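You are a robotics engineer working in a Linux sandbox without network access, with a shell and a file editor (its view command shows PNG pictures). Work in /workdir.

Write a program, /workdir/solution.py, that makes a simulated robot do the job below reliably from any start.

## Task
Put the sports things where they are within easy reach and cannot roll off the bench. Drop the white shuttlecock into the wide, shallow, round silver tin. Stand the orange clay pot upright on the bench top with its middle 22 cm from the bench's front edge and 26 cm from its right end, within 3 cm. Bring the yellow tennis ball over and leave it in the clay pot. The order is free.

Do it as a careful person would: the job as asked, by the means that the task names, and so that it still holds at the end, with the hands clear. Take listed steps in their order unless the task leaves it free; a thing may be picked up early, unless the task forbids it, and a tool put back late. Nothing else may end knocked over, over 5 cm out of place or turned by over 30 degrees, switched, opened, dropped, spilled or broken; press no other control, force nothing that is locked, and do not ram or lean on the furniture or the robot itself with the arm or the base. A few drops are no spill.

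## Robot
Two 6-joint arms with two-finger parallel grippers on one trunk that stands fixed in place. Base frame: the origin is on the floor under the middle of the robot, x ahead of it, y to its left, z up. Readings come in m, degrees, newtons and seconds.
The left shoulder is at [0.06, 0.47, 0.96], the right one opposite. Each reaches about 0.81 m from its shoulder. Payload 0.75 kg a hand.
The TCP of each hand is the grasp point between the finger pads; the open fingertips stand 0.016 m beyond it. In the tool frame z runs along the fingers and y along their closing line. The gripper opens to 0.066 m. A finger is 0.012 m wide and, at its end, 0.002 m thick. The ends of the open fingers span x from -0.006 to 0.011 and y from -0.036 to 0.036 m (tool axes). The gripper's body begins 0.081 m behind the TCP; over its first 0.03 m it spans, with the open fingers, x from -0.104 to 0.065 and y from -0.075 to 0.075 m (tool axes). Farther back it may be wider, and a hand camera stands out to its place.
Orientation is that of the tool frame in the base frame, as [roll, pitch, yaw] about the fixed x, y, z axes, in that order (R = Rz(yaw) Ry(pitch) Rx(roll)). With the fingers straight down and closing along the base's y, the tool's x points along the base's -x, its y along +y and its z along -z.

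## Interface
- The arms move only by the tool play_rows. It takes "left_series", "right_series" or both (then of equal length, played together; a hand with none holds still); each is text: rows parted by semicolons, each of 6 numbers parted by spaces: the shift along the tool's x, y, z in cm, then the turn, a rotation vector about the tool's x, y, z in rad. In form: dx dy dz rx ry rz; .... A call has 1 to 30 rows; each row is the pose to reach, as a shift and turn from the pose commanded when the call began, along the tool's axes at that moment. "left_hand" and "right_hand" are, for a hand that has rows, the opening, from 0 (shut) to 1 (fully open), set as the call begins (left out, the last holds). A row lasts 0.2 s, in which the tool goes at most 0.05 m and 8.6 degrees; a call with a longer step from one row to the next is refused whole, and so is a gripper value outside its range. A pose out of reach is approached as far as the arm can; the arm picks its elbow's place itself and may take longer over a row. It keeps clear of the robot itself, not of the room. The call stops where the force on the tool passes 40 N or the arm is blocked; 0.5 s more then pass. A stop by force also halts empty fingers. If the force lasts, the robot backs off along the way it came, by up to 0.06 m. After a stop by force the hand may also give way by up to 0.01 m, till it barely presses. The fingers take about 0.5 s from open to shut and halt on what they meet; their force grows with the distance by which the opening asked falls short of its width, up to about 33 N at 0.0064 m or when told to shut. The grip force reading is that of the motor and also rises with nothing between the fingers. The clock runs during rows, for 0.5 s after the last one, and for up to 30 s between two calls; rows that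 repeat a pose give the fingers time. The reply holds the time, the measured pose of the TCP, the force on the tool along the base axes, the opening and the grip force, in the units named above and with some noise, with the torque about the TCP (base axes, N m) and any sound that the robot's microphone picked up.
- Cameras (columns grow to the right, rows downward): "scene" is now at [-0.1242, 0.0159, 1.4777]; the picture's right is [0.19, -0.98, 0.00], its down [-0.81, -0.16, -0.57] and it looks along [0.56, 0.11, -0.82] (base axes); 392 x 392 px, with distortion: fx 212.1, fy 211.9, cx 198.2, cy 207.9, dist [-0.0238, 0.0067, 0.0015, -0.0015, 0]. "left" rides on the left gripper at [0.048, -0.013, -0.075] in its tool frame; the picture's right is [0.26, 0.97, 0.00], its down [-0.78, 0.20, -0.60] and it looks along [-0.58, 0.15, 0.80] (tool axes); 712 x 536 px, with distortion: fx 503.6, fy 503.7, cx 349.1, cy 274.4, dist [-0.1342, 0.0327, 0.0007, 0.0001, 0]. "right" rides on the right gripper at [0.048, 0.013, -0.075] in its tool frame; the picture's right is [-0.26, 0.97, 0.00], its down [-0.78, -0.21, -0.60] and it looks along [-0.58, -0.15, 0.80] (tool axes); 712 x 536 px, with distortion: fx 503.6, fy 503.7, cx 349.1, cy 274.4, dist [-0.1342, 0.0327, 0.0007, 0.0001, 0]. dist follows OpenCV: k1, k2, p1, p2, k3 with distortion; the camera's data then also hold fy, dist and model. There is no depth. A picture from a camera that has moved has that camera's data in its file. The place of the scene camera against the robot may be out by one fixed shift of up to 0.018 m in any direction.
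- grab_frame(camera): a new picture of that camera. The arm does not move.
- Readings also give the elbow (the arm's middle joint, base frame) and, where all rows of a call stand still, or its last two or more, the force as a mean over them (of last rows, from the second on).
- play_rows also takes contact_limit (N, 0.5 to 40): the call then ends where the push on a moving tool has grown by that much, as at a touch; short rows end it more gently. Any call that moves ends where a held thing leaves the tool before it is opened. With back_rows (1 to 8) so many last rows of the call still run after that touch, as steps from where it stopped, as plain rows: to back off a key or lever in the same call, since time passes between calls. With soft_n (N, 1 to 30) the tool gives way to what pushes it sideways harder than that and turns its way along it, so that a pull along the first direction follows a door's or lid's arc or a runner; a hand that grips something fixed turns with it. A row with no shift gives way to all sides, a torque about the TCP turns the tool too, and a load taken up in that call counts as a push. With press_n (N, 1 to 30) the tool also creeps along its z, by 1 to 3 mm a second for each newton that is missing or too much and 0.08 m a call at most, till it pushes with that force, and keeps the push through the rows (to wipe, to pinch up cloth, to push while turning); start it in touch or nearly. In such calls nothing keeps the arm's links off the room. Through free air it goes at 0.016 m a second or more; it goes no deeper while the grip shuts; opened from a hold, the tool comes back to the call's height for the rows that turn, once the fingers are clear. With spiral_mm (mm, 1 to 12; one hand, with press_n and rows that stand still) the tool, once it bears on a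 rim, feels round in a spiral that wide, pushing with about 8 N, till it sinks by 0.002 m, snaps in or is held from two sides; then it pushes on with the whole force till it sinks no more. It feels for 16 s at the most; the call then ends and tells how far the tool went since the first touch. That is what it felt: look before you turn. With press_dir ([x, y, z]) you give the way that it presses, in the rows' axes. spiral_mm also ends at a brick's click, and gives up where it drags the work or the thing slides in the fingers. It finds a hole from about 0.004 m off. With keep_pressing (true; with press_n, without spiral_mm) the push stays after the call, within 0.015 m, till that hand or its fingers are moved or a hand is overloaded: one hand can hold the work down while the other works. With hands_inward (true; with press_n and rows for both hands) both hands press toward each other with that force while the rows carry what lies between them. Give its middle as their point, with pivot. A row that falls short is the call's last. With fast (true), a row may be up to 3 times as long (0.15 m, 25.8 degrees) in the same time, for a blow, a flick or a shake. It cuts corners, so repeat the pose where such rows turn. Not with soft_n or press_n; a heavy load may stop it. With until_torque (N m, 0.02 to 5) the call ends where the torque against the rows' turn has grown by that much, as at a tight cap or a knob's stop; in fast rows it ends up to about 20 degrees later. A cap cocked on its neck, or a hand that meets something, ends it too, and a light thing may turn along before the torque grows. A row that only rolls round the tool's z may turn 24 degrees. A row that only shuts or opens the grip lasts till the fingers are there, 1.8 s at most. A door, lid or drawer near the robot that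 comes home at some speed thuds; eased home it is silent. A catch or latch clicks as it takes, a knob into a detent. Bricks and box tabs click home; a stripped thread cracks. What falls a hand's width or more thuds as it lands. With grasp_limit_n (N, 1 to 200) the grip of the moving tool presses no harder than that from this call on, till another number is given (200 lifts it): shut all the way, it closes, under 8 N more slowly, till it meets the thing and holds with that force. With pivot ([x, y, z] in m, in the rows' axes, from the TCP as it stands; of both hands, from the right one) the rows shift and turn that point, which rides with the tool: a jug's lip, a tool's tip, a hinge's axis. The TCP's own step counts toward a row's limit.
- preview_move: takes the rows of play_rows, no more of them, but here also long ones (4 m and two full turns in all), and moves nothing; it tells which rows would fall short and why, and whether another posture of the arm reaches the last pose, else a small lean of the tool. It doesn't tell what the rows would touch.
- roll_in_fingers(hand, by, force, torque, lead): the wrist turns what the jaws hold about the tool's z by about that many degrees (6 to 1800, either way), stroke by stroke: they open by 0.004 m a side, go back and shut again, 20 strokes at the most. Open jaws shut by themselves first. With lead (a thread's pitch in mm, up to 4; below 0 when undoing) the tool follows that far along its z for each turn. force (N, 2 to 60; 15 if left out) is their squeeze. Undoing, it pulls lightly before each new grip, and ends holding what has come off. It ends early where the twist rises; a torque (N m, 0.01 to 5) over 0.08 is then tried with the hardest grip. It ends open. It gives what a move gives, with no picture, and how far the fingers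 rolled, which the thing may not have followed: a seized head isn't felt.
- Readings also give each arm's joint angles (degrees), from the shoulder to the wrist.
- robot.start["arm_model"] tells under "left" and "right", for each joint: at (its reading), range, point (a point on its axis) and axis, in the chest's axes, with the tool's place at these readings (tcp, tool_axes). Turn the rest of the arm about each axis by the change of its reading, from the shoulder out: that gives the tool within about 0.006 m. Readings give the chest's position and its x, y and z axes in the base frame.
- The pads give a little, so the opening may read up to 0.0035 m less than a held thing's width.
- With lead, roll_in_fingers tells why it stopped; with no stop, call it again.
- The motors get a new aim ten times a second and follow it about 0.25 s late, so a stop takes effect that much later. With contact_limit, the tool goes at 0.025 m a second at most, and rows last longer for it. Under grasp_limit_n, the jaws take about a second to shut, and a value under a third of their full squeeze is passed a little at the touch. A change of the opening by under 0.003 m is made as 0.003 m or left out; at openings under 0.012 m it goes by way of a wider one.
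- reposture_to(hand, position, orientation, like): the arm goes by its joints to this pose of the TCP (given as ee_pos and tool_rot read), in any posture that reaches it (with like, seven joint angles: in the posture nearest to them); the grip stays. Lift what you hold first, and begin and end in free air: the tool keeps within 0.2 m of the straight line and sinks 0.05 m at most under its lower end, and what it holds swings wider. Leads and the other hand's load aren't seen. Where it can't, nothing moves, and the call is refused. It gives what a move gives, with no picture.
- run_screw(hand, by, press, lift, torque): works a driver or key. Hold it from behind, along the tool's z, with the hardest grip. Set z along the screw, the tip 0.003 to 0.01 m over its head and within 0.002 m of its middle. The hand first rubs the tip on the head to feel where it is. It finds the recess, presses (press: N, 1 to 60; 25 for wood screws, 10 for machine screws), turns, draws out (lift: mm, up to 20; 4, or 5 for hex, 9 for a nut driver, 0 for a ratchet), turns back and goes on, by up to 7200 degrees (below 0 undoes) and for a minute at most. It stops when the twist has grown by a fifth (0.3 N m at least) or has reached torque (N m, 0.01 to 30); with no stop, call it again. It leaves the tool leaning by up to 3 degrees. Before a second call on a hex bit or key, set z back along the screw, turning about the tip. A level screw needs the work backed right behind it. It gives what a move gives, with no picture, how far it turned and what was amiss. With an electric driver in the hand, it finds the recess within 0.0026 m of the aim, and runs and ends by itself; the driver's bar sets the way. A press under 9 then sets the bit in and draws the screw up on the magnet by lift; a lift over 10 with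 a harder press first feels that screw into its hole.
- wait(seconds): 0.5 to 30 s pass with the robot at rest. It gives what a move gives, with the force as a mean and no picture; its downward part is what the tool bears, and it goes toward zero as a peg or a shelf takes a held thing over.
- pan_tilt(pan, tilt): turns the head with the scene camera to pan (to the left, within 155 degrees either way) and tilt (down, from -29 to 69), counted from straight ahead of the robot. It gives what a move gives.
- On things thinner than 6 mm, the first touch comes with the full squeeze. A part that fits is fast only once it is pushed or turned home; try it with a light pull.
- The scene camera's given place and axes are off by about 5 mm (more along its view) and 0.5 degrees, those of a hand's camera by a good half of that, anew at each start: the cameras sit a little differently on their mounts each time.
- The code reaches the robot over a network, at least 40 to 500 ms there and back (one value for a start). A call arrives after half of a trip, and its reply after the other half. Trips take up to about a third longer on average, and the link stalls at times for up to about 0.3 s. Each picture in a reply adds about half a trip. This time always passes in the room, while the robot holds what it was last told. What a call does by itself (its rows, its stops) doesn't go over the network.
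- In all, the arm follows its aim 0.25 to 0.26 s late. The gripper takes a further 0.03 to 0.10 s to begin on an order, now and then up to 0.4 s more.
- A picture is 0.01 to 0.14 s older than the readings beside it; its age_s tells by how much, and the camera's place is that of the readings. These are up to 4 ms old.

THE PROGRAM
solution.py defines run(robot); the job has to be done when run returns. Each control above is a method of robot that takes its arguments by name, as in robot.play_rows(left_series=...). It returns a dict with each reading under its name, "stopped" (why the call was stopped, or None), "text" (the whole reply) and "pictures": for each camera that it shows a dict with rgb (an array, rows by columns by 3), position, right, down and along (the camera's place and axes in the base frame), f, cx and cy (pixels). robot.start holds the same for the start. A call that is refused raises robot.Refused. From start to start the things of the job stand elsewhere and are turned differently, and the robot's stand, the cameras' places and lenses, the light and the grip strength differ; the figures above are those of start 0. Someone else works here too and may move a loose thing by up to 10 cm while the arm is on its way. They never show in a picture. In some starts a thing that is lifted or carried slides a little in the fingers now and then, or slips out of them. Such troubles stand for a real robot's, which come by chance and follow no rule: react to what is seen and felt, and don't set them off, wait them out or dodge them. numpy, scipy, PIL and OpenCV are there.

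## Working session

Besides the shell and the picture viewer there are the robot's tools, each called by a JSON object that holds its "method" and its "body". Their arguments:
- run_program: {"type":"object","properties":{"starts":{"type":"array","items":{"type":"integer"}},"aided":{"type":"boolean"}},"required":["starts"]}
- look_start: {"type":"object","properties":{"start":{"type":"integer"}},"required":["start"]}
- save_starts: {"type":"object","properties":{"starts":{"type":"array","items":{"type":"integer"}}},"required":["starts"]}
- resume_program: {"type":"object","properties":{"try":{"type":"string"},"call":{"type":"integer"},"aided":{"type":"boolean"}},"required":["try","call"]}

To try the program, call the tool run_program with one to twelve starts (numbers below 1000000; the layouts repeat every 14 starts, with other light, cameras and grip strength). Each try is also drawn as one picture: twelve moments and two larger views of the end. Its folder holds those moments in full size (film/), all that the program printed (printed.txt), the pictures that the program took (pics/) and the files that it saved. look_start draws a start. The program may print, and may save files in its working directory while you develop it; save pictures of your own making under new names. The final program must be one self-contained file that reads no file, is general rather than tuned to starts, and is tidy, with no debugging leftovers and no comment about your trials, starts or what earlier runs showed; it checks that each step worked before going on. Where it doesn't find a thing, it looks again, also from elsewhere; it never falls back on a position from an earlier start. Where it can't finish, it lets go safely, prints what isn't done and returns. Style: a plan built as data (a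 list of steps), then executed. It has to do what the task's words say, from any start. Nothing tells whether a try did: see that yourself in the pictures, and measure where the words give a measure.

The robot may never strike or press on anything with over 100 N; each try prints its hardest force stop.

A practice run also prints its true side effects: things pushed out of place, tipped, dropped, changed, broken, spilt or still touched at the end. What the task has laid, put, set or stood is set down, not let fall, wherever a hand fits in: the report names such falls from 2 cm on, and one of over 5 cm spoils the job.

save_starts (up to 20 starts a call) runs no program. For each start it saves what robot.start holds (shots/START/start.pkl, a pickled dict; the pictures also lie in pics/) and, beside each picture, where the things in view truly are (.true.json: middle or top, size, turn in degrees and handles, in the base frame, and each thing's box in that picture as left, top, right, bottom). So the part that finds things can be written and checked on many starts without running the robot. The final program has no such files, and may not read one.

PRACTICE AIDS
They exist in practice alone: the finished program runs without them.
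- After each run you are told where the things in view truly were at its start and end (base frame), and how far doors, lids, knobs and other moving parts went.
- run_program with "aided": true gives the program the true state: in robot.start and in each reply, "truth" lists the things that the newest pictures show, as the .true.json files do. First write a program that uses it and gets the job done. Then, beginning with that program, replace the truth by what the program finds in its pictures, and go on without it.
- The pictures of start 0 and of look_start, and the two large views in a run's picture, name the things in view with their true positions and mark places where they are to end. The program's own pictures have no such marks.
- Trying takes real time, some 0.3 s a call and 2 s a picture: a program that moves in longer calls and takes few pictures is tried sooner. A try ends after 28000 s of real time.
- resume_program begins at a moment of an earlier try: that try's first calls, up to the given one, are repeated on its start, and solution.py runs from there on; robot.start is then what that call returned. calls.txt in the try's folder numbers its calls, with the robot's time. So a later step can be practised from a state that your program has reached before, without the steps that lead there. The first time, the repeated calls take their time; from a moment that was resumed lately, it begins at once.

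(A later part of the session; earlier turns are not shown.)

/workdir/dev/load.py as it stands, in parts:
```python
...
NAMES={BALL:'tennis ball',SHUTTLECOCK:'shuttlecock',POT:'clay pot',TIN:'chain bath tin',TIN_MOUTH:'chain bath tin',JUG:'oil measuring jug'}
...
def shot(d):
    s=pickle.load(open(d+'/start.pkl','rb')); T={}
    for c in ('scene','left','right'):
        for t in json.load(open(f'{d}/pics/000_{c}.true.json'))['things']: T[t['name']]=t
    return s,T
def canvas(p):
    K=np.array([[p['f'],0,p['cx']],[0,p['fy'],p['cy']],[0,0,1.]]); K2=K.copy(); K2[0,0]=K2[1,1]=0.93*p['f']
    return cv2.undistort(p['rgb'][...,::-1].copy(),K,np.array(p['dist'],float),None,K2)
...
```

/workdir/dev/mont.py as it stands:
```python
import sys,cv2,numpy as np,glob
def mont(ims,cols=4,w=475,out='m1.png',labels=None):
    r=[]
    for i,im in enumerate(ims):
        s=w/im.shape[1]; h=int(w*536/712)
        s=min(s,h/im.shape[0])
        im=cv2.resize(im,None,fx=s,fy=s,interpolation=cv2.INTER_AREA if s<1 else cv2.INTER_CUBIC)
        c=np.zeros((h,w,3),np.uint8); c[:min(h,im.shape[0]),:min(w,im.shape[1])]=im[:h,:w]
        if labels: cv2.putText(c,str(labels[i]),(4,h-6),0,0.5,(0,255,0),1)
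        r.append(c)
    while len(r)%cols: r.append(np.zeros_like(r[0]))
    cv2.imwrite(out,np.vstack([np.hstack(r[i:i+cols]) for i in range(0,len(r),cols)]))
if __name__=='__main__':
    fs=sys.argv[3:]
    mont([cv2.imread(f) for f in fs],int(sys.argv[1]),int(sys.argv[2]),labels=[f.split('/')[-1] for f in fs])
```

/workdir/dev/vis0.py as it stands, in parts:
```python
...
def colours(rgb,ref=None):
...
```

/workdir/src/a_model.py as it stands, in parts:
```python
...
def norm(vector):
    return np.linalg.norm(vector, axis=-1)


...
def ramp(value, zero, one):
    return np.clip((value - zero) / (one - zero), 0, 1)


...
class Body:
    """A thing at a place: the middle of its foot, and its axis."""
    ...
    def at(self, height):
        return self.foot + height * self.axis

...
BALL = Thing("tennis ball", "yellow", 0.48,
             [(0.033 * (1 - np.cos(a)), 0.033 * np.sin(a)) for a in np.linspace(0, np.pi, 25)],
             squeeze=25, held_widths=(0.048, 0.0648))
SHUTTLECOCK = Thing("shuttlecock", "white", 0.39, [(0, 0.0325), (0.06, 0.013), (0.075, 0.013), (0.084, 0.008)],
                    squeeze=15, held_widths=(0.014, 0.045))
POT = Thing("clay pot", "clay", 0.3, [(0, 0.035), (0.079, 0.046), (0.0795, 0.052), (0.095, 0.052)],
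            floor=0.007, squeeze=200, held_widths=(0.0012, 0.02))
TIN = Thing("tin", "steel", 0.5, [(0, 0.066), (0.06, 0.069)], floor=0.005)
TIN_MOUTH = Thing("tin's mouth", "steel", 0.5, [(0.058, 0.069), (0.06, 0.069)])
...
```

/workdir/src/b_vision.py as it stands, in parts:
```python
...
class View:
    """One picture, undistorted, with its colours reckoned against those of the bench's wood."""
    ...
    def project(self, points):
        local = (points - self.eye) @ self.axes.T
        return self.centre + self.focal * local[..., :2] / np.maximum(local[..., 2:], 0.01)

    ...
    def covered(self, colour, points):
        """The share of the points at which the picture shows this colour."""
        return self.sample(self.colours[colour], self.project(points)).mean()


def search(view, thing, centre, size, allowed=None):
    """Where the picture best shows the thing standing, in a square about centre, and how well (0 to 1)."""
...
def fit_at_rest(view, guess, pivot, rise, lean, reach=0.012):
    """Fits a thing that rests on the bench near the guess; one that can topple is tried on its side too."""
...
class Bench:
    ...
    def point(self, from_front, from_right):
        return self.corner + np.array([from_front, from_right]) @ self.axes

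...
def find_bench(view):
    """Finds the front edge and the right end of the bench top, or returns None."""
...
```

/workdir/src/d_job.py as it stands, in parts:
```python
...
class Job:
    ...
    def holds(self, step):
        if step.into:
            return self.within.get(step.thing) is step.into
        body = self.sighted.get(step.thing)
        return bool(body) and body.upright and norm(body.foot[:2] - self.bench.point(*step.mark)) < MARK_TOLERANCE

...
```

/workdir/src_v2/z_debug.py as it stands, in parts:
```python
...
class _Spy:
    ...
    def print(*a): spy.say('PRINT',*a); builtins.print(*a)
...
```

```bash
cd /workdir && cat src/d_job.py; cat src/z_debug.py; cat build.sh
```

```text
# ------------------------------------------------------------------------------------- the job

@dataclass(frozen=True)
class Step:
    """Put a thing into a vessel, or stand it at a mark: so far from the bench's front edge and right end."""

    thing: Thing
    into: Thing = None
    mark: tuple = None

    def __str__(self):
        return f"{self.thing.name} " + (f"into the {self.into.name}" if self.into else "onto its mark")


PLAN = [
    Step(SHUTTLECOCK, into=TIN),
    Step(POT, mark=(0.22, 0.26)),
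    Step(BALL, into=POT),
]
MARK_TOLERANCE = 0.017
ATTEMPTS = 7  # for each step
HEAD_POSES = [(0, 48), (-18, 54), (30, 45)]  # pan and tilt
LOOKOUTS = [("right", [0.42, -0.36, 1.15], 80), ("left", [0.42, 0.42, 1.15], -80), ("left", [0.36, 0.4, 1.15], 45)]
BETWEEN_THE_ARMS = np.array([0.32, 0.0, BENCH_HEIGHT])
TILTS = range(0, 51, 5)
SWINGS = range(-75, 76, 15)
# The stops on the way into a grip: how far short of it, and how exactly along the tool's axes. The camera
# looks again at each. The ball is as wide as the open fingers.
STAGES = {
    SHUTTLECOCK: [(0.045, 0.005), (0, (0.004, 0.004, 0.003))],
    POT: [(0.05, 0.005), (0.02, 0.004), (0, (0.006, 0.006, 0.0025))],
    BALL: [(0.045, 0.005), (0.024, (0.004, 0.002, 0.005)), (0.016, (0.004, 0.0015, 0.005)), (0, 0.004)],
}
CARRY_GAP = 0.028  # between a carried thing and what it passes over


def grip_pose(body, rotation, wall):
    """The pose that takes the ball round its middle, the pot by its collar, the shuttlecock by its cork."""
    if body.thing is POT:  # the fingertips stay above the ledge inside, on which the pot would hang askew
        return Pose(body.at(0.085) + rotation @ [-0.008, wall * 0.0495, -0.016], rotation)
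    point, short = (body.middle, 0.008) if body.thing is BALL else (body.at(0.069), 0.005)
    return Pose(point - rotation @ (PADS + [0, 0, short]), rotation)


def viewing_pose(body, rotation):
    """A pose over all loose things from which the camera sees the body just beyond the fingertips."""
    height = BENCH_HEIGHT + max(0.145, body.thing.height + 0.09)
    line = rotation @ [-np.sin(np.radians(25)), 0, np.cos(np.radians(25))]
    eye = rotation @ CAMERA
    return Pose(body.middle + line * (height - body.middle[2] + eye[2]) / line[2] - eye, rotation)


def resting_pose(held, rotation, target):
    """The pose that leaves the held thing on the bench at a point, or as deep in a vessel as the fingers fit."""
    body = held.moved(0, rotation)
    if not isinstance(target, Body):
        return Pose(target - [*body.at(0.01)[:2], body.bottom], rotation)
    if target.thing is POT:
        centre = (body.middle + rotation @ [0.004, 0, -0.025]) / 2
        return Pose(target.at(POT.height - 0.007 + 0.018 * norm(rotation[:2, 2])) - centre * [1, 1, 0], rotation)
    gap = 0.003 if body.upright else 0.018
    return Pose(target.at(target.thing.floor + gap) - [*body.middle[:2], body.bottom], rotation)


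def hovering_pose(held, rotation, target, gap=CARRY_GAP):
    """The pose over the resting one in which the held thing clears the bench or the vessel's rim."""
    rest = resting_pose(held, rotation, target)
    level = target.at(target.thing.height)[2] if isinstance(target, Body) else target[2]
    return rest.shifted((level + gap - rest.carry(held).bottom) * UP)


def sight(view, thing, bench, slack=0.0, others=(), least=0.0):
    """The thing as a view of the bench shows it apart from the others, or None.

    The view's height may be out by the slack.
    """
    def free(xy):
        return np.all([bench.holds(xy), *(norm(xy - body.middle[:2]) > body.thing.radius for body in others)], axis=0)

    guess, score = search(view, TIN_MOUTH if thing is TIN else thing, bench.point(0.28, 0.55), 0.65, free)
    if score < max(thing.least, least):
        return None
    match = fit_at_rest(view, guess, guess.foot, slack, 0)
    return Body(thing, match.body.foot, match.body.axis) if match.good and match.support > 0.65 else None


def shows_inside(view, thing, vessel):
    grid = np.mgrid[-1:1:0.08, -1:1:0.08].reshape(2, -1).T
    mouth = grid[norm(grid) < 0.85] * vessel.thing.radius
    share = view.covered(thing.colour, vessel.at(vessel.thing.height) + np.c_[mouth, np.zeros(len(mouth))])
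    return vessel.upright and share > 0.1


class Job:
    def __init__(self, robot, plan):
        self.robot, self.plan = robot, plan
        self.readings = dict(robot.start)
        self.hands = {side: Hand(robot, side, self.readings) for side in SHOULDERS}
        self.bench = None
        self.sighted = {}  # the things as the head camera shows them
        self.bodies = {}  # the same as the hands find them, or should
        self.within = {}  # the vessel that a thing is in
        self.bias = np.zeros(3)  # from the head camera's places to those of the hands

    # -- looking the bench over

    def obstacles(self, *leaving_out):
        return [body for thing, body in self.bodies.items() if thing not in leaving_out]

    def park(self):
        for side, hand in self.hands.items():
            if norm(hand.pose.position - PARKED[side]) > 0.03:
                hand.travel(Pose(PARKED[side], aimed(0, 0)), self.obstacles(), within=0.02)

    def head_view(self, pan, tilt):
        if norm(np.subtract(self.readings["head pan, tilt"], (pan, tilt))) > 1:
            self.readings.update(self.robot.pan_tilt(pan=pan, tilt=tilt))
        view = View(self.robot.grab_frame(camera="scene")["pictures"]["scene"])
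        for hand in self.hands.values():
            hand.hide_in(view, self.bias)
        return view

    def views(self):
        """Views of the bench, each with its slack: from the head in several poses, then from the hands."""
        for pan, tilt in HEAD_POSES:
            yield self.head_view(pan, tilt), 0.0
        for side, position, yaw in LOOKOUTS if self.bench else []:
            self.hands[side].travel(Pose(np.array(position), aimed(yaw, 0)), self.obstacles(), within=0.02)
            view = self.hands[side].look()
            view.eye -= self.bias
            self.park()
            yield view, 0.015

    def survey(self):
        """Parks the hands and finds the bench and the things, taking further views while some are missing."""
        self.park()
        self.sighted, self.within = {}, {}
        vessels = {step.thing: step.into for step in self.plan if step.into}
        for view, slack in self.views():
            self.bench = self.bench or find_bench(view)
            if not self.bench:
                continue
            shown = {}
            for thing in (*vessels.values(), JUG, *vessels):
                vessel = shown.get(vessels.get(thing))
                inside = vessel and shows_inside(view, thing, vessel)
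                if inside:  # only a plain sight of it elsewhere counts for more
                    view.hide(vessel.rings(), margin=1)
                if body := sight(view, thing, self.bench, slack, shown.values(), 0.6 if inside else 0.0):
                    shown[thing] = body
                elif inside:
                    self.within[thing] = vessel.thing
            self.sighted = {thing: body for thing, body in (shown | self.sighted).items() if thing not in self.within}
            self.bodies = {thing: body.moved(self.bias) for thing, body in self.sighted.items()}
            if {*vessels, *vessels.values()} <= {*self.sighted, *self.within}:
                return

    def holds(self, step):
        if step.into:
            return self.within.get(step.thing) is step.into
        body = self.sighted.get(step.thing)
        return bool(body) and body.upright and norm(body.foot[:2] - self.bench.point(*step.mark)) < MARK_TOLERANCE

    # -- choosing how to do it

    def spot(self, from_front, from_right):
        return on_bench(self.bench.point(from_front, from_right) + self.bias[:2])

    def free_spot(self, thing, near):
        """A place on the bench near the point that is clear of the other things and of the marks."""
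        taken = self.obstacles(thing)
        taken += [standing(step.thing, self.spot(*step.mark)) for step in self.plan
                  if step.mark and step.thing is not thing]
        spots = [self.spot(back, left) for back in np.arange(0.09, 0.36, 0.02) for left in np.arange(0.1, 1.0, 0.02)]
        return min(spots, key=lambda spot: 20 * norm(spot - near)
                   + min(crowding(clearance(standing(thing, spot).rings(), taken) - 0.035), 100))

    def choose_rest(self, hand, held, target):
        """The cost and the hand's rotation of the best way to leave the held thing at the target."""
        vessel = target.thing if isinstance(target, Body) else None
        heading = hand.heading(target.foot if vessel else target)
        obstacles = self.obstacles(held.thing, vessel)
        best = (np.inf, None)
        for tilt, swing in product(range(0, 26, 5) if vessel is POT else TILTS, SWINGS):
            rotation = aimed(heading + swing, tilt)
            if held.thing is BALL:
                cost = tilt / 4 + 10 * ramp(tilt, 15, 25) if vessel else tilt / 15
            else:
                slant = np.degrees(np.arccos(np.clip((rotation @ held.axis)[2], -1, 1)))
                cost = min(slant, abs(slant - 105)) / (5 if vessel else 2)
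            cost += abs(swing) / 45
            if cost < best[0]:
                poses = [resting_pose(held, rotation, target), hovering_pose(held, rotation, target)]
                best = min(best, (cost + hand.cost(poses, obstacles, FULL_OPENING), rotation), key=itemgetter(0))
        return best

    def choose_grip(self, body, target, hands):
        """The hand, rotation and wall with which to take the body and bring it to the target, or None."""
        obstacles = self.obstacles(body.thing)
        best = (np.inf, None)
        for hand, tilt, wall in product(hands, TILTS, (-1, 1) if body.thing is POT else (0,)):
            yaws = hand.heading(body.middle) + np.array(SWINGS)
            if not body.upright:
                yaws = np.degrees(np.arctan2(body.axis[1], body.axis[0])) + np.array([0, 180])
            options = []
            for yaw in yaws:
                grip = grip_pose(body, aimed(yaw, tilt), wall)
                poses = [viewing_pose(body, grip.rotation), grip.shifted(-0.045 * grip.pointing), grip,
                         grip.shifted(0.04 * UP)]
                swing = abs((yaw - hand.heading(body.middle) + 180) % 360 - 180)
                awkward = tilt / 15 + 2 * ramp(tilt, 35, 50) + swing / 45
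                options.append((awkward + hand.cost(poses, obstacles, FULL_OPENING), grip))
            cost, grip = min(options, key=itemgetter(0))
            if cost < best[0]:
                cost += self.choose_rest(hand, grip.take(body), target)[0]
                best = min(best, (cost, (hand, grip.rotation, wall)), key=itemgetter(0))
        return best[1]

    # -- taking a thing

    def inspect(self, hand, thing, view):
        """Finds the thing in the hand's view and tells whether it still is as it was thought to be."""
        guess = self.bodies[thing]
        body = hand.find(view, guess)
        if not body:
            raise Setback(f"the {thing.name} does not show where it was")
        self.bodies[thing] = body
        return norm((body.middle - guess.middle)[:2]) < 0.025 and body.axis @ guess.axis > 0.9

    def approach(self, thing, target):
        """Brings a hand to where it sees the thing well, following it if it has been moved."""
        hands = self.hands.values()
        for _ in range(4):
            choice = self.choose_grip(self.bodies[thing], target, hands)
            if not choice:
                raise Setback(f"no hand can take the {thing.name} where it is")
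            hand, rotation, _ = choice
            hands = [hand]
            hand.travel(viewing_pose(self.bodies[thing], rotation), self.obstacles(), within=0.012)
            if self.inspect(hand, thing, hand.look()):
                return choice
        raise Setback(f"the {thing.name} does not stay in one place")

    def pick_up(self, thing, target):
        """Takes the thing with a hand that can bring it to the target, and returns that hand."""
        hand, rotation, wall = self.approach(thing, target)
        for back, within in STAGES[thing]:
            grip = grip_pose(self.bodies[thing], rotation, wall)
            hand.move(grip.shifted(-back * grip.pointing), CARRYING if back > 0.03 else CREEPING, within)
            if not back:
                break
            body = hand.track(hand.look(), self.bodies[thing])
            if not body or norm(body.middle - self.bodies[thing].middle) > 0.02:
                raise Setback(f"the {thing.name} is not where the hand came to take it")
            self.bodies[thing] = body
        hand.level = body.bottom - BENCH_HEIGHT
        offset = (body.middle - self.sighted[thing].middle) * [1, 1, 0]
        if norm(offset - self.bias) < 0.03:
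            self.bias = offset
        hand.set_fingers(0, thing.squeeze)
        if not hand.grips(thing):
            raise Setback(f"the fingers missed the {thing.name}")
        hand.held = hand.pose.take(self.bodies.pop(thing))
        self.bodies = {other: self.sighted[other].moved(self.bias + hand.level * UP) for other in self.bodies}
        hand.move(hand.pose.shifted(CARRY_GAP * UP), CREEPING, 0.008)
        hand.check_hold()
        return hand

    # -- leaving it

    def rest_rotation(self, hand, target):
        rotation = self.choose_rest(hand, hand.held, target)[1]
        if rotation is None:
            raise Setback(f"the {hand.held.thing.name} cannot be brought to its place")
        return rotation

    def line_up(self, hand, vessel):
        """Brings the held thing over the vessel, following it if it is moved; returns the hand's rotation."""
        for _ in range(4):
            rotation = self.rest_rotation(hand, self.bodies[vessel])
            hand.travel(hovering_pose(hand.held, rotation, self.bodies[vessel]), self.obstacles(), 0.006)
            body = sight(self.head_view(*HEAD_POSES[0]), vessel, self.bench)
            if not body:
                raise Setback(f"the {vessel.name} does not show under the hand")
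            last, self.sighted[vessel] = self.sighted[vessel], body
            if norm(body.foot - last.foot) < 0.008:
                return rotation
            self.bodies[vessel] = body.moved(self.bias + hand.level * UP)
        raise Setback(f"the {vessel.name} does not stay in one place")

    def put_into(self, hand, vessel):
        rotation = self.line_up(hand, vessel)
        for gap in (0.003, -0.012) if vessel is POT else ():  # the pot leaves the fingers little room
            hand.move(hovering_pose(hand.held, rotation, self.bodies[POT], gap), CREEPING, (0.003, 0.003, 0.006))
            body = hand.track(hand.check_hold(), self.bodies[POT], reach=0.016)
            if not body:
                raise Setback("the clay pot does not show round the ball")
            self.bodies[POT] = body
        if vessel is not POT:
            hand.check_hold()
        hand.lower(resting_pose(hand.held, rotation, self.bodies[vessel]))
        self.let_go(hand)

    def put_down(self, hand, spot):
        target = spot + hand.level * UP
        rotation = self.rest_rotation(hand, target)
        hand.travel(hovering_pose(hand.held, rotation, target), self.obstacles(), 0.004)
        hand.check_hold()
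        hand.lower(resting_pose(hand.held, rotation, target))
        self.let_go(hand)

    @staticmethod
    def let_go(hand):
        """Opens the fingers just enough, and draws the hand back and up."""
        held, hand.held = hand.held, None
        hand.set_fingers(FULL_OPENING if held is None else hand.width + 0.024)
        pose = hand.pose
        hand.move(pose.shifted(-0.04 * unit(pose.pointing - UP)), CREEPING, 0.012)
        hand.move(pose.shifted(-0.1 * unit(pose.pointing - 0.3 * UP)), CARRYING, 0.02)
        hand.set_fingers(FULL_OPENING)

    # -- the steps

    def set_aside(self, thing, near):
        spot = self.free_spot(thing, near)
        self.put_down(self.pick_up(thing, spot), spot)

    def attempt(self, step):
        """Does the step, or what has to come before: clearing its mark, or handing its thing to the other arm."""
        for thing in filter(None, (step.thing, step.into)):
            if thing not in self.bodies:
                raise Setback(f"the {thing.name} is nowhere to be seen")
            if thing.floor and not self.bodies[thing].upright:
                raise Setback(f"the {thing.name} lies on its side")
        target = self.bodies[step.into] if step.into else self.spot(*step.mark)
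        for thing in (BALL, SHUTTLECOCK) if step.mark else ():
            if thing in self.bodies and clearance(standing(step.thing, target).rings(), [self.bodies[thing]]) < 0.012:
                return self.set_aside(thing, self.bodies[thing].foot)
        if not self.choose_grip(self.bodies[step.thing], target, self.hands.values()):
            return self.set_aside(step.thing, BETWEEN_THE_ARMS)
        hand = self.pick_up(step.thing, target)
        if step.into:
            return self.put_into(hand, step.into)
        return self.put_down(hand, self.spot(*step.mark))

    def make_safe(self, hand):
        """Sets down what the hand still holds, and draws it up from the bench."""
        for _ in range(3):
            try:
                if hand.held:
                    self.put_down(hand, self.free_spot(hand.held.thing, hand.pose.carry(hand.held).foot))
                elif hand.width < FULL_OPENING - 0.002 or hand.pose.position[2] < BENCH_HEIGHT + 0.14:
                    self.let_go(hand)
                return
            except Setback as setback:
                print(f"While making the {hand.side} hand safe: {setback}")

    def execute(self):
        """Does the steps that do not hold, until all do or their attempts are spent; returns those left."""
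        attempts = dict.fromkeys(self.plan, 0)
        undone = self.plan
        for _ in range((ATTEMPTS + 1) * len(self.plan)):
            try:
                self.survey()
                undone = [step for step in self.plan if not self.holds(step)]
                step = next((step for step in undone if attempts[step] < ATTEMPTS), None)
                if not step:
                    break
                attempts[step] += 1
                self.attempt(step)
            except Setback as setback:
                print(f"Setback: {setback}")
                for hand in self.hands.values():
                    self.make_safe(hand)
        return undone


def run(robot):
    undone = Job(robot, PLAN).execute()
    print("Not done: " + "; ".join(map(str, undone)) if undone else "All done.")


# ---- development wrapper
import pickle as _pk, time as _tm, traceback as _tb
np.set_printoptions(precision=1, suppress=True, linewidth=200)
_NAMES={'tennis ball':'tennis ball','shuttlecock':'shuttlecock','clay pot':'clay pot','tin':'chain bath tin',"tin's mouth":'chain bath tin','jug':'oil measuring jug'}
class _Spy:
    def __init__(s,r):
        s.r=r; s.start=r.start; s.Refused=r.Refused; s.last=dict(r.start); s.truth={}; s.log=[]; s.n=0; s.lines=[]; s.note(r.start); s.fits=[]
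    def note(s,rep):
        s.last.update(rep)
        for t in rep.get('truth') or []:
            if 'centre' in t and t['name'] in _NAMES.values():
                old=s.truth.get(t['name'])
                if old and (norm(np.subtract(old['centre'],t['centre']))>0.0025 or abs(old.get('tilt',0)-t.get('tilt',0))>2): s.say('      TRUTH',t['name'],t['centre'],'tilt',t.get('tilt'))
                s.truth[t['name']]=t
    def say(s,*a): s.lines.append(' '.join(map(str,a)))
    def __getattr__(s,name):
        def f(**k):
            rep=getattr(s.r,name)(**k); s.n+=name!='grab_frame'
            if name=='play_rows':
                h='left' if 'left_series' in k else 'right'; rows=k[h+'_series'].split(';')
                s.say('  #%d t%.0f %s n%d d'%(s.n,rep['t'],h[0],len(rows)),np.array(rows[-1].split(),float)[:3]*10,'p',np.array(rep[h+'_ee_pos'])*1000,'F',rep[h+'_ft_force'],'w',rep[h+'_gripper_width'],rep[h+'_gripper_force'],'s%.0f'%(1000*norm(np.array(rep[h+'_ee_pos'])-SHOULDERS[h]-0.2*Rotation.from_euler('xyz',rep[h+'_tool_rot'],degrees=True).as_matrix()[:,2])),rep['stopped'] or '',*[f'{a}={b}' for a,b in rep.items() if 'sound' in a or 'heard' in a])
                if rep['stopped']: s.say(rep['text'][:400])
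            s.note(rep)
            if name=='grab_frame':
                s.log.append(({a:b for a,b in s.last.items() if a not in('pictures','truth','text')},k['camera'],rep['pictures'][k['camera']],dict(s.truth)))
                s.say('  PIC',len(s.log)-1,k['camera'])
            return rep
        return f
_run,_fit,_search=run,fit,search
def run(robot):
    global fit,search,print
    spy=_Spy(robot); t0=_tm.time()
    def fit(view,body,pivot,*a,**k):
        m=_fit(view,body,pivot,*a,**k); t=spy.truth.get(_NAMES[body.thing.name]); sh=m.body.moved(0,turn(m.lean),pivot)
        spy.fits.append((len(spy.log)-1,body.thing.name,view.outline(sh)[0],m.good))
        if m.body.upright or m.good:
            mid=sh.middle if 'slide' in k else m.body.middle
            spy.say('    fit',body.thing.name,'held' if 'slide' in k else '','' if m.body.upright else 'LYING','sup %.2f view %.2f'%(m.support,m.in_view),'at',mid*1000,'chg',(mid-body.middle)*1000,'lean',m.lean[:2],*(['err',(mid-t['centre'])*1000] if t else []))
        return m
    def search(view,thing,*a,**k):
        b,sc=_search(view,thing,*a,**k); spy.say('    search',thing.name,b.foot[:2]*1000,'%.2f'%sc); return b,sc
    import builtins
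    def print(*a): spy.say('PRINT',*a); builtins.print(*a)
    for n in 'survey attempt approach pick_up put_down put_into set_aside'.split():
        def wrap(f,n=n):
            def g(*a,**k):
                spy.say('>',n,*[x for x in a[1:] if isinstance(x,Step)]); r=f(*a,**k)
                if n=='approach': spy.say('    choice',r[0].side,'tilt %.0f'%np.degrees(np.arccos(-r[1][2,2])),'yaw %.0f'%np.degrees(np.arctan2(-r[1][0,1],r[1][1,1])),r[2])
                if n=='survey' and a[0].bench: spy.say('    mark',a[0].bench.point(.22,.26)*1000,'bias',a[0].bias*1000)
                return r
            return g
        setattr(Job,n,wrap(getattr(Job,n)))
    _lg=Job.let_go
    def lg(h): spy.say('> let_go', 'tilt %.0f'%np.degrees(np.arccos(-h.pose.pointing[2]))); _lg(h)
    Job.let_go=staticmethod(lg)
    _cov=View.covered
    def cov(v,c,p): r=_cov(v,c,p); spy.say('    inside',c,'%.2f'%r); return r
    View.covered=cov
    if '_prelude' in globals(): _prelude(spy)
    try: _run(spy)
    finally:
        open('trace.txt','w').write('\n'.join(spy.lines)+'\n')
        _pk.dump((spy.log,spy.fits),open('log.pkl','wb'))
#!/bin/bash
cd /workdir
if [ "$1" = final ]; then cat src/[a-y]_*.py > solution.py; else cat src/[a-z]_*.py > solution.py; fi
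python3 -m py_compile solution.py && rm -rf __pycache__
```

```bash
cd /workdir && ls; ls dev; cat dev/tr.sh dev/show.py dev/load.py; ls -d runs/* tries/* 2>/dev/null | tail -30
```

```text
build.sh
dev
m1.png
m2.png
pics
runs
shots
solution.py
src
src_v1
src_v2
start0
col.py
ctx.sh
fitshape.py
geo.py
grips.py
lib0.py
load.py
mont.py
show.py
t1.py
t10.py
t11.py
t12.py
t13.py
t14.py
t15.py
t16.py
t17.py
t18.py
t2.py
t3.py
t4.py
t5.py
t6.py
t7.py
t8.py
t9.py
tips.py
tr.sh
vis0.py
#!/bin/bash
# usage: tr.sh rundir  -> cleaned trace
grep -v -E "^(left_|right_|t: |$)" /workdir/runs/$1/trace.txt | grep -v "LYING sup 0.[0-7]" | cut -c1-${W:-165}
exec(open('/workdir/dev/load.py').read())
run=sorted(glob.glob(f'/workdir/runs/*_start{sys.argv[1]}'))[-1]
log,fits=pickle.load(open(run+'/log.pkl','rb'))
idx=[int(a) for a in sys.argv[4:]] or [i for i,e in enumerate(log) if e[1]!='scene']
ims=[]
for i in idx:
    im=canvas(log[i][2]); s=1
    if log[i][1]=='scene': s=3; im=cv2.resize(im,None,fx=3,fy=3,interpolation=cv2.INTER_CUBIC)
    F=[f for f in fits if f[0]==i]; seen=set()
    for _,n,px,good in F:
        if not good and n in seen: continue
        seen.add(n)
        for u in px: cv2.circle(im,(int((u[0]+.5)*s),int((u[1]+.5)*s)),1 if s==3 else 2,(0,255,0) if good else (255,0,255),-1)
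    if s==3: im=im[330:780,300:900]
    ims.append(im)
mont(ims,int(sys.argv[2]),int(sys.argv[3]),out='/workdir/m1.png',labels=idx)
import sys,glob,pickle,json,time
sys.path.insert(0,'/workdir/dev')
for _f in sorted(glob.glob('/workdir/src/[a-y]_*.py')): exec(compile(open(_f).read(),_f,'exec'))
from mont import mont
np.set_printoptions(precision=1,suppress=True,linewidth=200)
NAMES={BALL:'tennis ball',SHUTTLECOCK:'shuttlecock',POT:'clay pot',TIN:'chain bath tin',TIN_MOUTH:'chain bath tin',JUG:'oil measuring jug'}
def rpose(e,h): return np.array(e[h+'_ee_pos']),Rotation.from_euler('xyz',e[h+'_tool_rot'],degrees=True).as_matrix()
def shot(d):
    s=pickle.load(open(d+'/start.pkl','rb')); T={}
    for c in ('scene','left','right'):
        for t in json.load(open(f'{d}/pics/000_{c}.true.json'))['things']: T[t['name']]=t
    return s,T
def canvas(p):
    K=np.array([[p['f'],0,p['cx']],[0,p['fy'],p['cy']],[0,0,1.]]); K2=K.copy(); K2[0,0]=K2[1,1]=0.93*p['f']
    return cv2.undistort(p['rgb'][...,::-1].copy(),K,np.array(p['dist'],float),None,K2)
def draw(im,v,b,col=(0,255,0),s=1):
    for u in v.outline(b)[0]: cv2.circle(im,(int((u[0]+.5)*s),int((u[1]+.5)*s)),1,col,-1)
runs/009_start205
runs/009_start206
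runs/009_start207
runs/009_start208
runs/009_start209
runs/009_start210
runs/010_start1002
runs/010_start1003
runs/010_start1004
runs/010_start1005
runs/010_start1006
runs/010_start1007
runs/010_start1008
runs/010_start1009
runs/010_start1010
runs/010_start1011
runs/010_start1012
runs/010_start1013
runs/011_start1004
runs/011_start1010
runs/011_start2001
runs/011_start2002
runs/011_start2003
runs/011_start2004
runs/011_start2005
runs/011_start2006
runs/011_start2007
runs/011_start2008
runs/011_start2009
runs/011_start2010
```

```bash
cd /workdir && for r in 011_start1010 011_start2003 011_start2007; do echo == $r; dev/tr.sh $r | grep -B7 "PRINT Setback" | grep -v "^  #" | cut -c1-170; done; echo; dev/tr.sh 011_start2006 | grep -E "search tennis|fit tennis|inside|PRINT|^>" | tail -40
```

```text
== 011_start1010
    fit clay pot   sup 1.00 view 0.89 at [ 550.9 -261.7  909.5] chg [-13.3  -5.5   2. ] lean [ 3.8 -0.5] err [-2.1 -4.7  2.5]
    fit clay pot   sup 1.00 view 0.89 at [ 551.  -261.7  909.5] chg [-9.2 -9.6  2. ] lean [ 3.8 -0.5] err [-2.  -4.7  2.5]
    choice right tilt 20 yaw 23 -1
      TRUTH clay pot [0.53, -0.197, 0.908] tilt 0
  PIC 8 right
    fit clay pot   sup 0.00 view 0.24 at [ 550.9 -261.7  909.5] chg [0. 0. 0.] lean [0. 0.] err [ 20.9 -64.7   2.5]
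PRINT Setback: the clay pot is not where the hand came to take it
== 011_start2003
    fit clay pot   sup 0.96 view 1.00 at [ 554.8 -143.8  907.1] chg [-9.7  8.  -0.4] lean [-3.5 -1.6] err [-5.2  4.2  0.1]
    fit clay pot   sup 0.96 view 1.00 at [ 554.8 -143.7  907.2] chg [-1.7  8.  -0.3] lean [-3.5 -1.6] err [-5.2  4.3  0.2]
    choice right tilt 30 yaw 32 -1
      TRUTH clay pot [0.506, -0.169, 0.907] tilt 0
  PIC 8 right
    fit clay pot   sup 0.00 view 0.33 at [ 554.8 -143.8  907.1] chg [0. 0. 0.] lean [0. 0.] err [48.8 25.2  0.1]
PRINT Setback: the clay pot is not where the hand came to take it
== 011_start2007
  PIC 8 right
    fit clay pot   sup 1.00 view 0.34 at [ 594.3 -260.9  909.9] chg [ 3.2 -8.3  1.2] lean [-0.3  0.4] err [-4.7  1.1  2.9]
      TRUTH clay pot [0.654, -0.337, 0.907] tilt 0
  PIC 9 right
    fit clay pot   sup 0.00 view 0.22 at [ 594.3 -260.9  909.9] chg [0. 0. 0.] lean [0. 0.] err [-59.7  76.1   2.9]
PRINT Setback: the clay pot is not where the hand came to take it

> attempt tennis ball into the clay pot
> set_aside
> pick_up
> approach
    search tennis ball [298.4 543.5] 0.65
    fit tennis ball   sup 0.34 view 1.00 at [278.1 539.5 914.7] chg [ 7.8  4.  21.7] lean [-0.1 -1.6] err [-128.9  588.5   16.7]
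    fit tennis ball   sup 0.45 view 1.00 at [273.9 538.9 927. ] chg [-24.5  -4.6  34. ] lean [-0.3 -1.1] err [-133.1  587.9   29. ]
PRINT Setback: the tennis ball does not show where it was
> survey
    inside white 0.30
    inside yellow 0.21
    search tennis ball [293.2 543.7] 0.61
    fit tennis ball   sup 0.79 view 1.00 at [294.4 542.8 893. ] chg [ 1.2 -0.8  0. ] lean [0. 0.] err [-112.6  591.8   -5. ]
> attempt tennis ball into the clay pot
> set_aside
> pick_up
> approach
    search tennis ball [298.3 543.5] 0.67
    fit tennis ball   sup 0.40 view 1.00 at [276.5 539.4 918.5] chg [ 6.2  3.9 25.5] lean [-0.2 -1.6] err [-130.5  588.4   20.5]
    fit tennis ball   sup 0.53 view 1.00 at [271.8 538.1 930.9] chg [-26.5  -5.4  37.9] lean [ 0.1 -0.9] err [-135.2  587.1   32.9]
PRINT Setback: the tennis ball does not show where it was
> survey
    inside white 0.30
    inside yellow 0.21
    search tennis ball [293.2 543.7] 0.61
    fit tennis ball   sup 0.78 view 1.00 at [294.5 542.8 893. ] chg [ 1.2 -0.9  0. ] lean [0. 0.] err [-112.5  591.8   -5. ]
> attempt tennis ball into the clay pot
> set_aside
> pick_up
> approach
    search tennis ball [298.4 543.4] 0.66
    fit tennis ball   sup 0.35 view 1.00 at [280.8 540.8 912.6] chg [10.5  5.4 19.6] lean [-0.7 -0.8] err [-126.2  589.8   14.6]
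    fit tennis ball   sup 0.43 view 1.00 at [274.3 537.8 925.5] chg [-24.1  -5.6  32.5] lean [ 0.3 -1.5] err [-132.7  586.8   27.5]
PRINT Setback: the tennis ball does not show where it was
> survey
    inside white 0.30
    inside yellow 0.21
    search tennis ball [293.2 543.7] 0.60
    fit tennis ball   sup 0.78 view 1.00 at [294.6 543.  893. ] chg [ 1.3 -0.7  0. ] lean [0. 0.] err [-112.4  592.    -5. ]
PRINT Not done: tennis ball into the clay pot
```

```bash
cd /workdir && cat dev/t17.py; cat > dev/t19.py <<'EOF'
exec(open('/workdir/dev/load.py').read())
# colours of ball vs yellow distractors in scene pictures
rows=[]
for d in sorted(glob.glob('/workdir/shots/*'),key=lambda s:int(s.split('/')[-1])):
    s,T=shot(d); p=s['pictures']['scene']
    v=View(p)
    rgb=canvas(p)[...,::-1].astype(np.float32)
    r,g,b=np.moveaxis(np.log(rgb+4),2,0)
    red,amber,light=np.moveaxis(np.dstack([r-g,g-b,g])-v.wood,2,0)
    out=[]
    for n,t in T.items():
        if n=='tennis ball' or 'wax' in n:
            c=np.array(t['centre'],float)
            if 'wax' in n: c=c+[0,0,0.012]
            u=v.project(c[None])[0].round().astype(int)
            if not(3<u[0]<388 and 3<u[1]<388): continue
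            sl=np.s_[u[1]-2:u[1]+3,u[0]-2:u[0]+3]
            out.append('%s red %.2f amber %.2f light %.2f y %.2f'%(n[:6],np.median(red[sl]),np.median(amber[sl]),np.median(light[sl]),v.colours['yellow'][sl].mean()))
    print(d.split('/')[-1],' | '.join(sorted(out)))
EOF
python3 dev/t19.py
```

```text
exec(open('/workdir/dev/load.py').read())
import collections
R=collections.defaultdict(list)
for run in sorted(glob.glob('runs/0[01][089]_*')):
    log,fits=pickle.load(open(run+'/log.pkl','rb'))
    sc=[e for e in log if e[1]=='scene']; B=find_bench(View(sc[0][2]))
    for e in [sc[0],sc[-1]]+([sc[3],sc[4]] if run[-4:]=='1004' else []):
        T=e[3]
        for th,shape in ((TIN,TIN_MOUTH),(POT,POT),(JUG,JUG),(BALL,BALL),(SHUTTLECOCK,SHUTTLECOCK)):
            if th in (BALL,SHUTTLECOCK) and e is not sc[0]: continue
            v=View(e[2]); c=np.array(T[NAMES[th]]['centre'])
            b,s=search(v,shape,B.point(.28,.55),.65,lambda g:norm(g-c[:2])<0.06)
            b2,s2=search(v,shape,B.point(.28,.55),.65,lambda g:B.holds(g)&(norm(g-c[:2])>0.12))
            m=fit_at_rest(v,b2,b2.foot,0,0) if s2>0.3 else None
            R[th.name,e is sc[0]].append((s,s2,m.support if m and m.good else 0,*(b2.foot[:2]-B.corner)))
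for k,a in R.items():
    a=np.array(a); i=np.argsort(-a[:,1])[:3]; print(k,'own %.2f..%.2f'%(a[:,0].min(),a[:,0].max()),'distractors',np.round(a[i,1:],2).tolist(),'max sup %.2f'%a[:,2].max())
0 tennis red -0.37 amber 0.64 light 0.77 y 1.00
1 tennis red -0.37 amber 0.51 light 0.79 y 1.00
2 tennis red -0.35 amber 0.67 light 0.72 y 1.00 | wax ti red -0.05 amber 0.53 light 0.37 y 0.00
3 tennis red -0.38 amber 0.07 light 0.66 y 1.00 | wax ti red -0.09 amber 0.40 light 0.35 y 0.00
4 tennis red -0.36 amber 0.63 light 0.74 y 1.00 | wax ti red -0.03 amber 0.53 light 0.25 y 0.00
5 tennis red -0.35 amber 0.86 light 0.82 y 1.00 | wax ti red -0.05 amber 0.59 light 0.42 y 0.00
6 tennis red -0.34 amber 0.58 light 0.72 y 1.00
7 tennis red -0.35 amber 0.78 light 0.76 y 1.00 | wax ti red -0.04 amber 0.56 light 0.38 y 0.00
8 tennis red -0.37 amber 0.78 light 0.58 y 1.00
9 tennis red -0.35 amber 0.81 light 0.63 y 1.00
10 tennis red -0.36 amber 0.24 light 0.59 y 1.00
11 tennis red -0.38 amber 0.38 light 0.73 y 1.00
12 tennis red -0.37 amber 0.64 light 0.81 y 1.00
13 tennis red -0.33 amber 0.71 light 0.65 y 0.98
100 tennis red -0.39 amber 0.10 light 0.63 y 1.00
101 tennis red -0.35 amber 0.34 light 0.60 y 1.00 | wax pa red -0.82 amber -0.77 light 0.17 y 0.02 | wax ti red -0.25 amber 0.22 light 0.50 y 1.00
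102 tennis red -0.34 amber 0.69 light 0.64 y 0.97
103 tennis red -0.36 amber 0.77 light 0.78 y 1.00
104 tennis red -0.36 amber 0.73 light 0.71 y 1.00
105 tennis red -0.35 amber 0.80 light 0.78 y 1.00 | wax pa red -0.82 amber -0.80 light 0.19 y 0.00 | wax ti red -0.06 amber 0.51 light 0.52 y 0.01
106 tennis red -0.34 amber 0.89 light 0.61 y 1.00
107 tennis red -0.36 amber 0.79 light 0.76 y 1.00
108 tennis red -0.35 amber 0.85 light 0.70 y 1.00
109 tennis red -0.35 amber 0.42 light 0.71 y 0.97
110 tennis red -0.35 amber 0.71 light 0.74 y 1.00
111 tennis red -0.34 amber 0.78 light 0.65 y 1.00
112 tennis red -0.35 amber 0.37 light 0.64 y 1.00 | wax ti red -0.03 amber 0.55 light 0.27 y 0.00
113 tennis red -0.37 amber 0.81 light 0.75 y 1.00
114 tennis red -0.38 amber 0.30 light 0.74 y 1.00
115 tennis red -0.35 amber 0.73 light 0.71 y 1.00 | wax pa red -0.85 amber -0.80 light 0.17 y 0.00 | wax ti red -0.07 amber 0.51 light 0.49 y 0.00
116 tennis red -0.37 amber 0.84 light 0.79 y 1.00
117 tennis red -0.37 amber 0.53 light 0.75 y 1.00
118 tennis red -0.37 amber 0.48 light 0.70 y 1.00
119 tennis red -0.36 amber 0.47 light 0.82 y 1.00 | wax pa red -0.85 amber -0.81 light 0.19 y 0.04 | wax ti red -0.08 amber 0.52 light 0.52 y 0.00
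120 tennis red -0.33 amber 0.73 light 0.56 y 0.98
121 tennis red -0.34 amber 0.82 light 0.68 y 1.00
122 tennis red -0.33 amber 0.82 light 0.63 y 1.00
123 tennis red -0.35 amber 0.58 light 0.79 y 1.00 | wax ti red -0.04 amber 0.52 light 0.31 y 0.00
124 tennis red -0.37 amber 0.32 light 0.68 y 1.00
125 tennis red -0.34 amber 0.82 light 0.59 y 1.00
126 tennis red -0.32 amber 0.58 light 0.54 y 0.97
127 tennis red -0.36 amber 0.72 light 0.91 y 1.00
128 tennis red -0.35 amber 0.73 light 0.75 y 1.00 | wax ti red -0.04 amber 0.55 light 0.36 y 0.00
129 tennis red -0.34 amber 0.07 light 0.63 y 1.00 | wax ti red -0.07 amber 0.47 light 0.34 y 0.00
130 tennis red -0.36 amber 0.65 light 0.76 y 1.00
131 tennis red -0.38 amber 0.35 light 0.68 y 1.00
132 tennis red -0.37 amber 0.60 light 0.77 y 1.00
133 tennis red -0.36 amber 0.73 light 0.83 y 1.00 | wax ti red -0.04 amber 0.60 light 0.34 y 0.00
134 tennis red -0.32 amber 0.76 light 0.52 y 0.97
135 tennis red -0.34 amber 0.84 light 0.64 y 1.00
136 tennis red -0.35 amber 0.63 light 0.67 y 1.00
137 tennis red -0.35 amber 0.49 light 0.60 y 1.00 | wax pa red -0.80 amber -0.78 light 0.19 y 0.01 | wax ti red -0.23 amber 0.43 light 0.48 y 1.00
138 tennis red -0.36 amber 0.77 light 0.80 y 1.00
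139 tennis red -0.33 amber 0.59 light 0.62 y 0.94
```

```bash
cd /workdir && cat > dev/t20.py <<'EOF'
exec(open('/workdir/dev/load.py').read())
# inside shares: empty / filled vessels, over shots and runs
import collections
R=collections.defaultdict(list)
def share(v,thing,vessel):
    grid = np.mgrid[-1:1:0.08, -1:1:0.08].reshape(2, -1).T
    mouth = grid[norm(grid) < 0.85] * vessel.thing.radius
    return v.covered(thing.colour, vessel.at(vessel.thing.height) + np.c_[mouth, np.zeros(len(mouth))])
def do(p,T,tag,B=None):
    v=View(p)
    for th,ve in ((SHUTTLECOCK,TIN),(BALL,POT)):
        if NAMES[ve] not in T or NAMES[th] not in T: continue
        c=np.array(T[NAMES[ve]]['centre'])
        g,sc=search(v,TIN_MOUTH if ve is TIN else ve,c,0.05)
        m=fit_at_rest(v,g,g.foot,0,0)
        if not m.good: continue
        ins=norm((np.array(T[NAMES[th]]['centre'])-c)[:2])<0.06
        R[th.name,ins].append((share(v,th,Body(ve,m.body.foot,m.body.axis)),tag))
for d in sorted(glob.glob('/workdir/shots/*')):
    s,T=shot(d); do(s['pictures']['scene'],T,d[-3:])
for run in sorted(glob.glob('runs/009_*')+glob.glob('runs/01*')):
    log,fits=pickle.load(open(run+'/log.pkl','rb'))
    sc=[e for e in log if e[1]=='scene']
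    for e in (sc[0],sc[-1]): do(e[2],e[3],run[5:])
for k,a in R.items():
    a.sort(); print(k,len(a),[('%.2f'%x,t) for x,t in a[:3]],[('%.2f'%x,t) for x,t in a[-3:]])
EOF
python3 dev/t20.py; for r in runs/01[01]*; do grep -E "^    fit " $r/trace.txt | grep -v held | grep -v "sup 0.[0-5]" | sed "s|^|$r |"; done | python3 -c "
import sys,re,collections,numpy as np
R=collections.defaultdict(list)
for l in sys.stdin:
    m=re.search(r'fit (.*?)  .*sup (\S+) view (\S+) at \[(.*?)\]',l)
    if m and '2006' not in l and 'LYING' not in l: R[m[1]].append(float(m[4].split()[2]))
for k,a in R.items(): print(k,len(a),np.percentile(a,[0,1,50,99,100]))
"
```

```text
('shuttlecock', np.False_) 64 [('0.00', '011_start2006'), ('0.00', '109'), ('0.00', '112')] [('0.02', '/10'), ('0.02', '009_start205'), ('0.02', '010_start1007')]
('tennis ball', np.False_) 85 [('0.00', '/10'), ('0.00', '/11'), ('0.00', '/12')] [('0.00', 's/8'), ('0.00', 's/9'), ('0.00', '114')]
('shuttlecock', np.True_) 15 [('0.02', '010_start1009'), ('0.02', '009_start210'), ('0.05', '010_start1004')] [('0.29', '009_start203'), ('0.30', '009_start209'), ('0.32', '011_start2001')]
('tennis ball', np.True_) 26 [('0.12', '011_start2006'), ('0.12', '010_start1002'), ('0.13', '009_start203')] [('0.22', '011_start2010'), ('0.23', '011_start2005'), ('0.23', '009_start210')]
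jug 116 [925. 925. 925. 925. 925.]
tin's mouth 138 [890. 890. 890. 890. 890.]
clay pot 317 [904.6  905.28 907.5  915.8  916.  ]
shuttlecock 104 [897.2   897.351 902.    908.279 908.5  ]
tennis ball 208 [888.3   888.6   893.    899.093 900.5  ]
```

```bash
cd /workdir && for r in runs/009* runs/01*; do echo $r W $(grep "inside white" $r/trace.txt | awk '{print $3}') Y $(grep "inside yellow" $r/trace.txt | awk '{print $3}'); done | cut -c1-200
```

```text
runs/009_start203 W 0.08 0.35 0.36 0.35 Y 0.00 0.00 0.00 0.20
runs/009_start204 W 0.11 0.12 0.11 Y 0.00 0.00 0.20
runs/009_start205 W 0.10 0.10 0.11 Y 0.00 0.00 0.19
runs/009_start206 W 0.10 0.00 0.35 0.37 0.37 Y 0.00 0.00 0.00 0.00 0.22
runs/009_start207 W 0.06 0.29 0.30 0.29 Y 0.00 0.00 0.00 0.21
runs/009_start208 W 0.11 0.11 0.10 Y 0.00 0.00 0.22
runs/009_start209 W 0.09 0.36 0.36 0.36 Y 0.00 0.00 0.00 0.21
runs/009_start210 W 0.04 0.33 0.33 0.33 Y 0.00 0.00 0.00 0.23
runs/010_start1002 W 0.03 0.30 0.30 0.30 Y 0.00 0.00 0.00 0.20
runs/010_start1003 W 0.01 0.00 0.26 0.00 0.26 0.00 0.26 Y 0.00 0.00 0.00 0.00 0.00 0.22 0.20
runs/010_start1004 W 0.02 0.01 0.00 0.33 0.00 0.33 0.00 0.34 Y 0.00 0.00 0.00 0.00 0.00 0.00 0.22 0.21
runs/010_start1005 W 0.00 0.19 0.19 0.18 0.19 0.19 Y 0.00 0.00 0.00 0.00 0.00 0.20
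runs/010_start1006 W 0.01 0.28 0.28 0.28 0.28 0.28 Y 0.00 0.00 0.00 0.00 0.00 0.22
runs/010_start1007 W 0.02 0.27 0.28 0.27 Y 0.00 0.00 0.00 0.19
runs/010_start1008 W 0.01 0.22 0.22 0.22 Y 0.00 0.00 0.00 0.23
runs/010_start1009 W 0.01 0.28 0.27 0.27 Y 0.00 0.00 0.00 0.20
runs/010_start1010 W 0.02 0.02 0.02 0.02 0.31 0.31 0.31 Y 0.00 0.00 0.00 0.00 0.00 0.00 0.21
runs/010_start1011 W 0.00 0.25 0.25 0.25 Y 0.00 0.00 0.00 0.20
runs/010_start1012 W 0.02 0.29 0.29 0.29 Y 0.00 0.00 0.00 0.20
runs/010_start1013 W 0.01 0.27 0.27 0.28 0.27 Y 0.00 0.00 0.00 0.00 0.21
runs/011_start1004 W 0.02 0.31 0.31 0.32 0.31 0.31 0.31 0.32 0.31 Y 0.00 0.00 0.00 0.00 0.00 0.00 0.00 0.00 0.22
runs/011_start1010 W 0.02 0.29 0.29 0.29 0.29 Y 0.00 0.00 0.00 0.00 0.22
runs/011_start2001 W 0.00 0.32 0.32 0.32 Y 0.00 0.00 0.00 0.22
runs/011_start2002 W 0.03 0.24 0.25 0.24 Y 0.00 0.00 0.00 0.18
runs/011_start2003 W 0.01 0.30 0.30 0.30 0.30 Y 0.00 0.00 0.00 0.00 0.19
runs/011_start2004 W 0.01 0.26 0.26 0.25 Y 0.00 0.00 0.00 0.21
runs/011_start2005 W 0.01 0.22 0.23 0.23 Y 0.00 0.00 0.00 0.19
runs/011_start2006 W 0.01 0.30 0.31 0.30 0.30 0.30 0.30 0.30 0.30 0.30 Y 0.00 0.00 0.00 0.21 0.21 0.21 0.21 0.21 0.21 0.21
runs/011_start2007 W 0.01 0.26 0.26 0.26 0.26 Y 0.00 0.00 0.00 0.00 0.21
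runs/011_start2008 W 0.02 0.27 0.28 0.27 Y 0.00 0.00 0.00 0.21
runs/011_start2009 W 0.01 0.29 0.28 0.28 Y 0.00 0.00 0.00 0.17
runs/011_start2010 W 0.05 0.05 0.26 0.26 0.26 Y 0.00 0.00 0.00 0.00 0.22
```

```bash
cd /workdir && cat > dev/t21.py <<'EOF'
exec(open('/workdir/dev/load.py').read())
import collections
R=collections.defaultdict(list)
RAMPS=[(-0.1,-0.22),(-0.17,-0.29),(-0.22,-0.31),(-0.25,-0.33)]
def do(p,T,tag,B):
    v=View(p)
    rgb=canvas(p)[...,::-1].astype(np.float32)
    r,g,b=np.moveaxis(np.log(cv2.GaussianBlur(rgb,(0,0),v.focal/500)+4),2,0)
    red,amber,light=np.moveaxis(np.dstack([r-g,g-b,g])-v.wood,2,0); hue=red-amber
    B=find_bench(v)
    if not B: return
    c=np.array(T['tennis ball']['centre'])
    for rp in RAMPS:
        v.colours['yellow']=(ramp(hue,-0.05,-0.25)*ramp(red,*rp)).astype(np.float32)
        b,s=search(v,BALL,c,0.06)
        b2,s2=search(v,BALL,B.point(.28,.55),.65,lambda g:B.holds(g)&(norm(g-c[:2])>0.1))
        R[rp].append((s,s2,tag))
for run in sorted(glob.glob('runs/009_*')+glob.glob('runs/01*')):
    log,fits=pickle.load(open(run+'/log.pkl','rb'))
    sc=[e for e in log if e[1]=='scene']
    do(sc[0][2],sc[0][3],run[5:],None)
for d in sorted(glob.glob('/workdir/shots/*')):
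    s,T=shot(d); do(s['pictures']['scene'],T,d[-3:],None)
for k,a in R.items():
    print(k,len(a),'own',[('%.2f'%x[0],x[2]) for x in sorted(a)[:3]],'other',[('%.2f'%x[1],x[2]) for x in sorted(a,key=lambda x:-x[1])[:4]])
EOF
python3 dev/t21.py; python3 dev/show.py 2006 2 700 0
```

```text
(-0.1, -0.22) 86 own [('0.69', '011_start2001'), ('0.70', '134'), ('0.70', '111')] other [('0.61', '011_start2006'), ('0.60', '137'), ('0.60', '101'), ('0.42', '010_start1007')]
(-0.17, -0.29) 86 own [('0.70', '139'), ('0.70', '011_start2001'), ('0.71', '111')] other [('0.43', '101'), ('0.34', '137'), ('0.34', '011_start2006'), ('0.34', '011_start2002')]
(-0.22, -0.31) 86 own [('0.66', '139'), ('0.69', '111'), ('0.69', '/13')] other [('0.34', '011_start2002'), ('0.34', '009_start205'), ('0.34', '011_start2005'), ('0.33', 's/0')]
(-0.25, -0.33) 86 own [('0.61', '139'), ('0.64', '011_start2009'), ('0.64', '111')] other [('0.34', '009_start205'), ('0.34', '011_start2002'), ('0.34', '011_start2005'), ('0.33', 's/0')]
```

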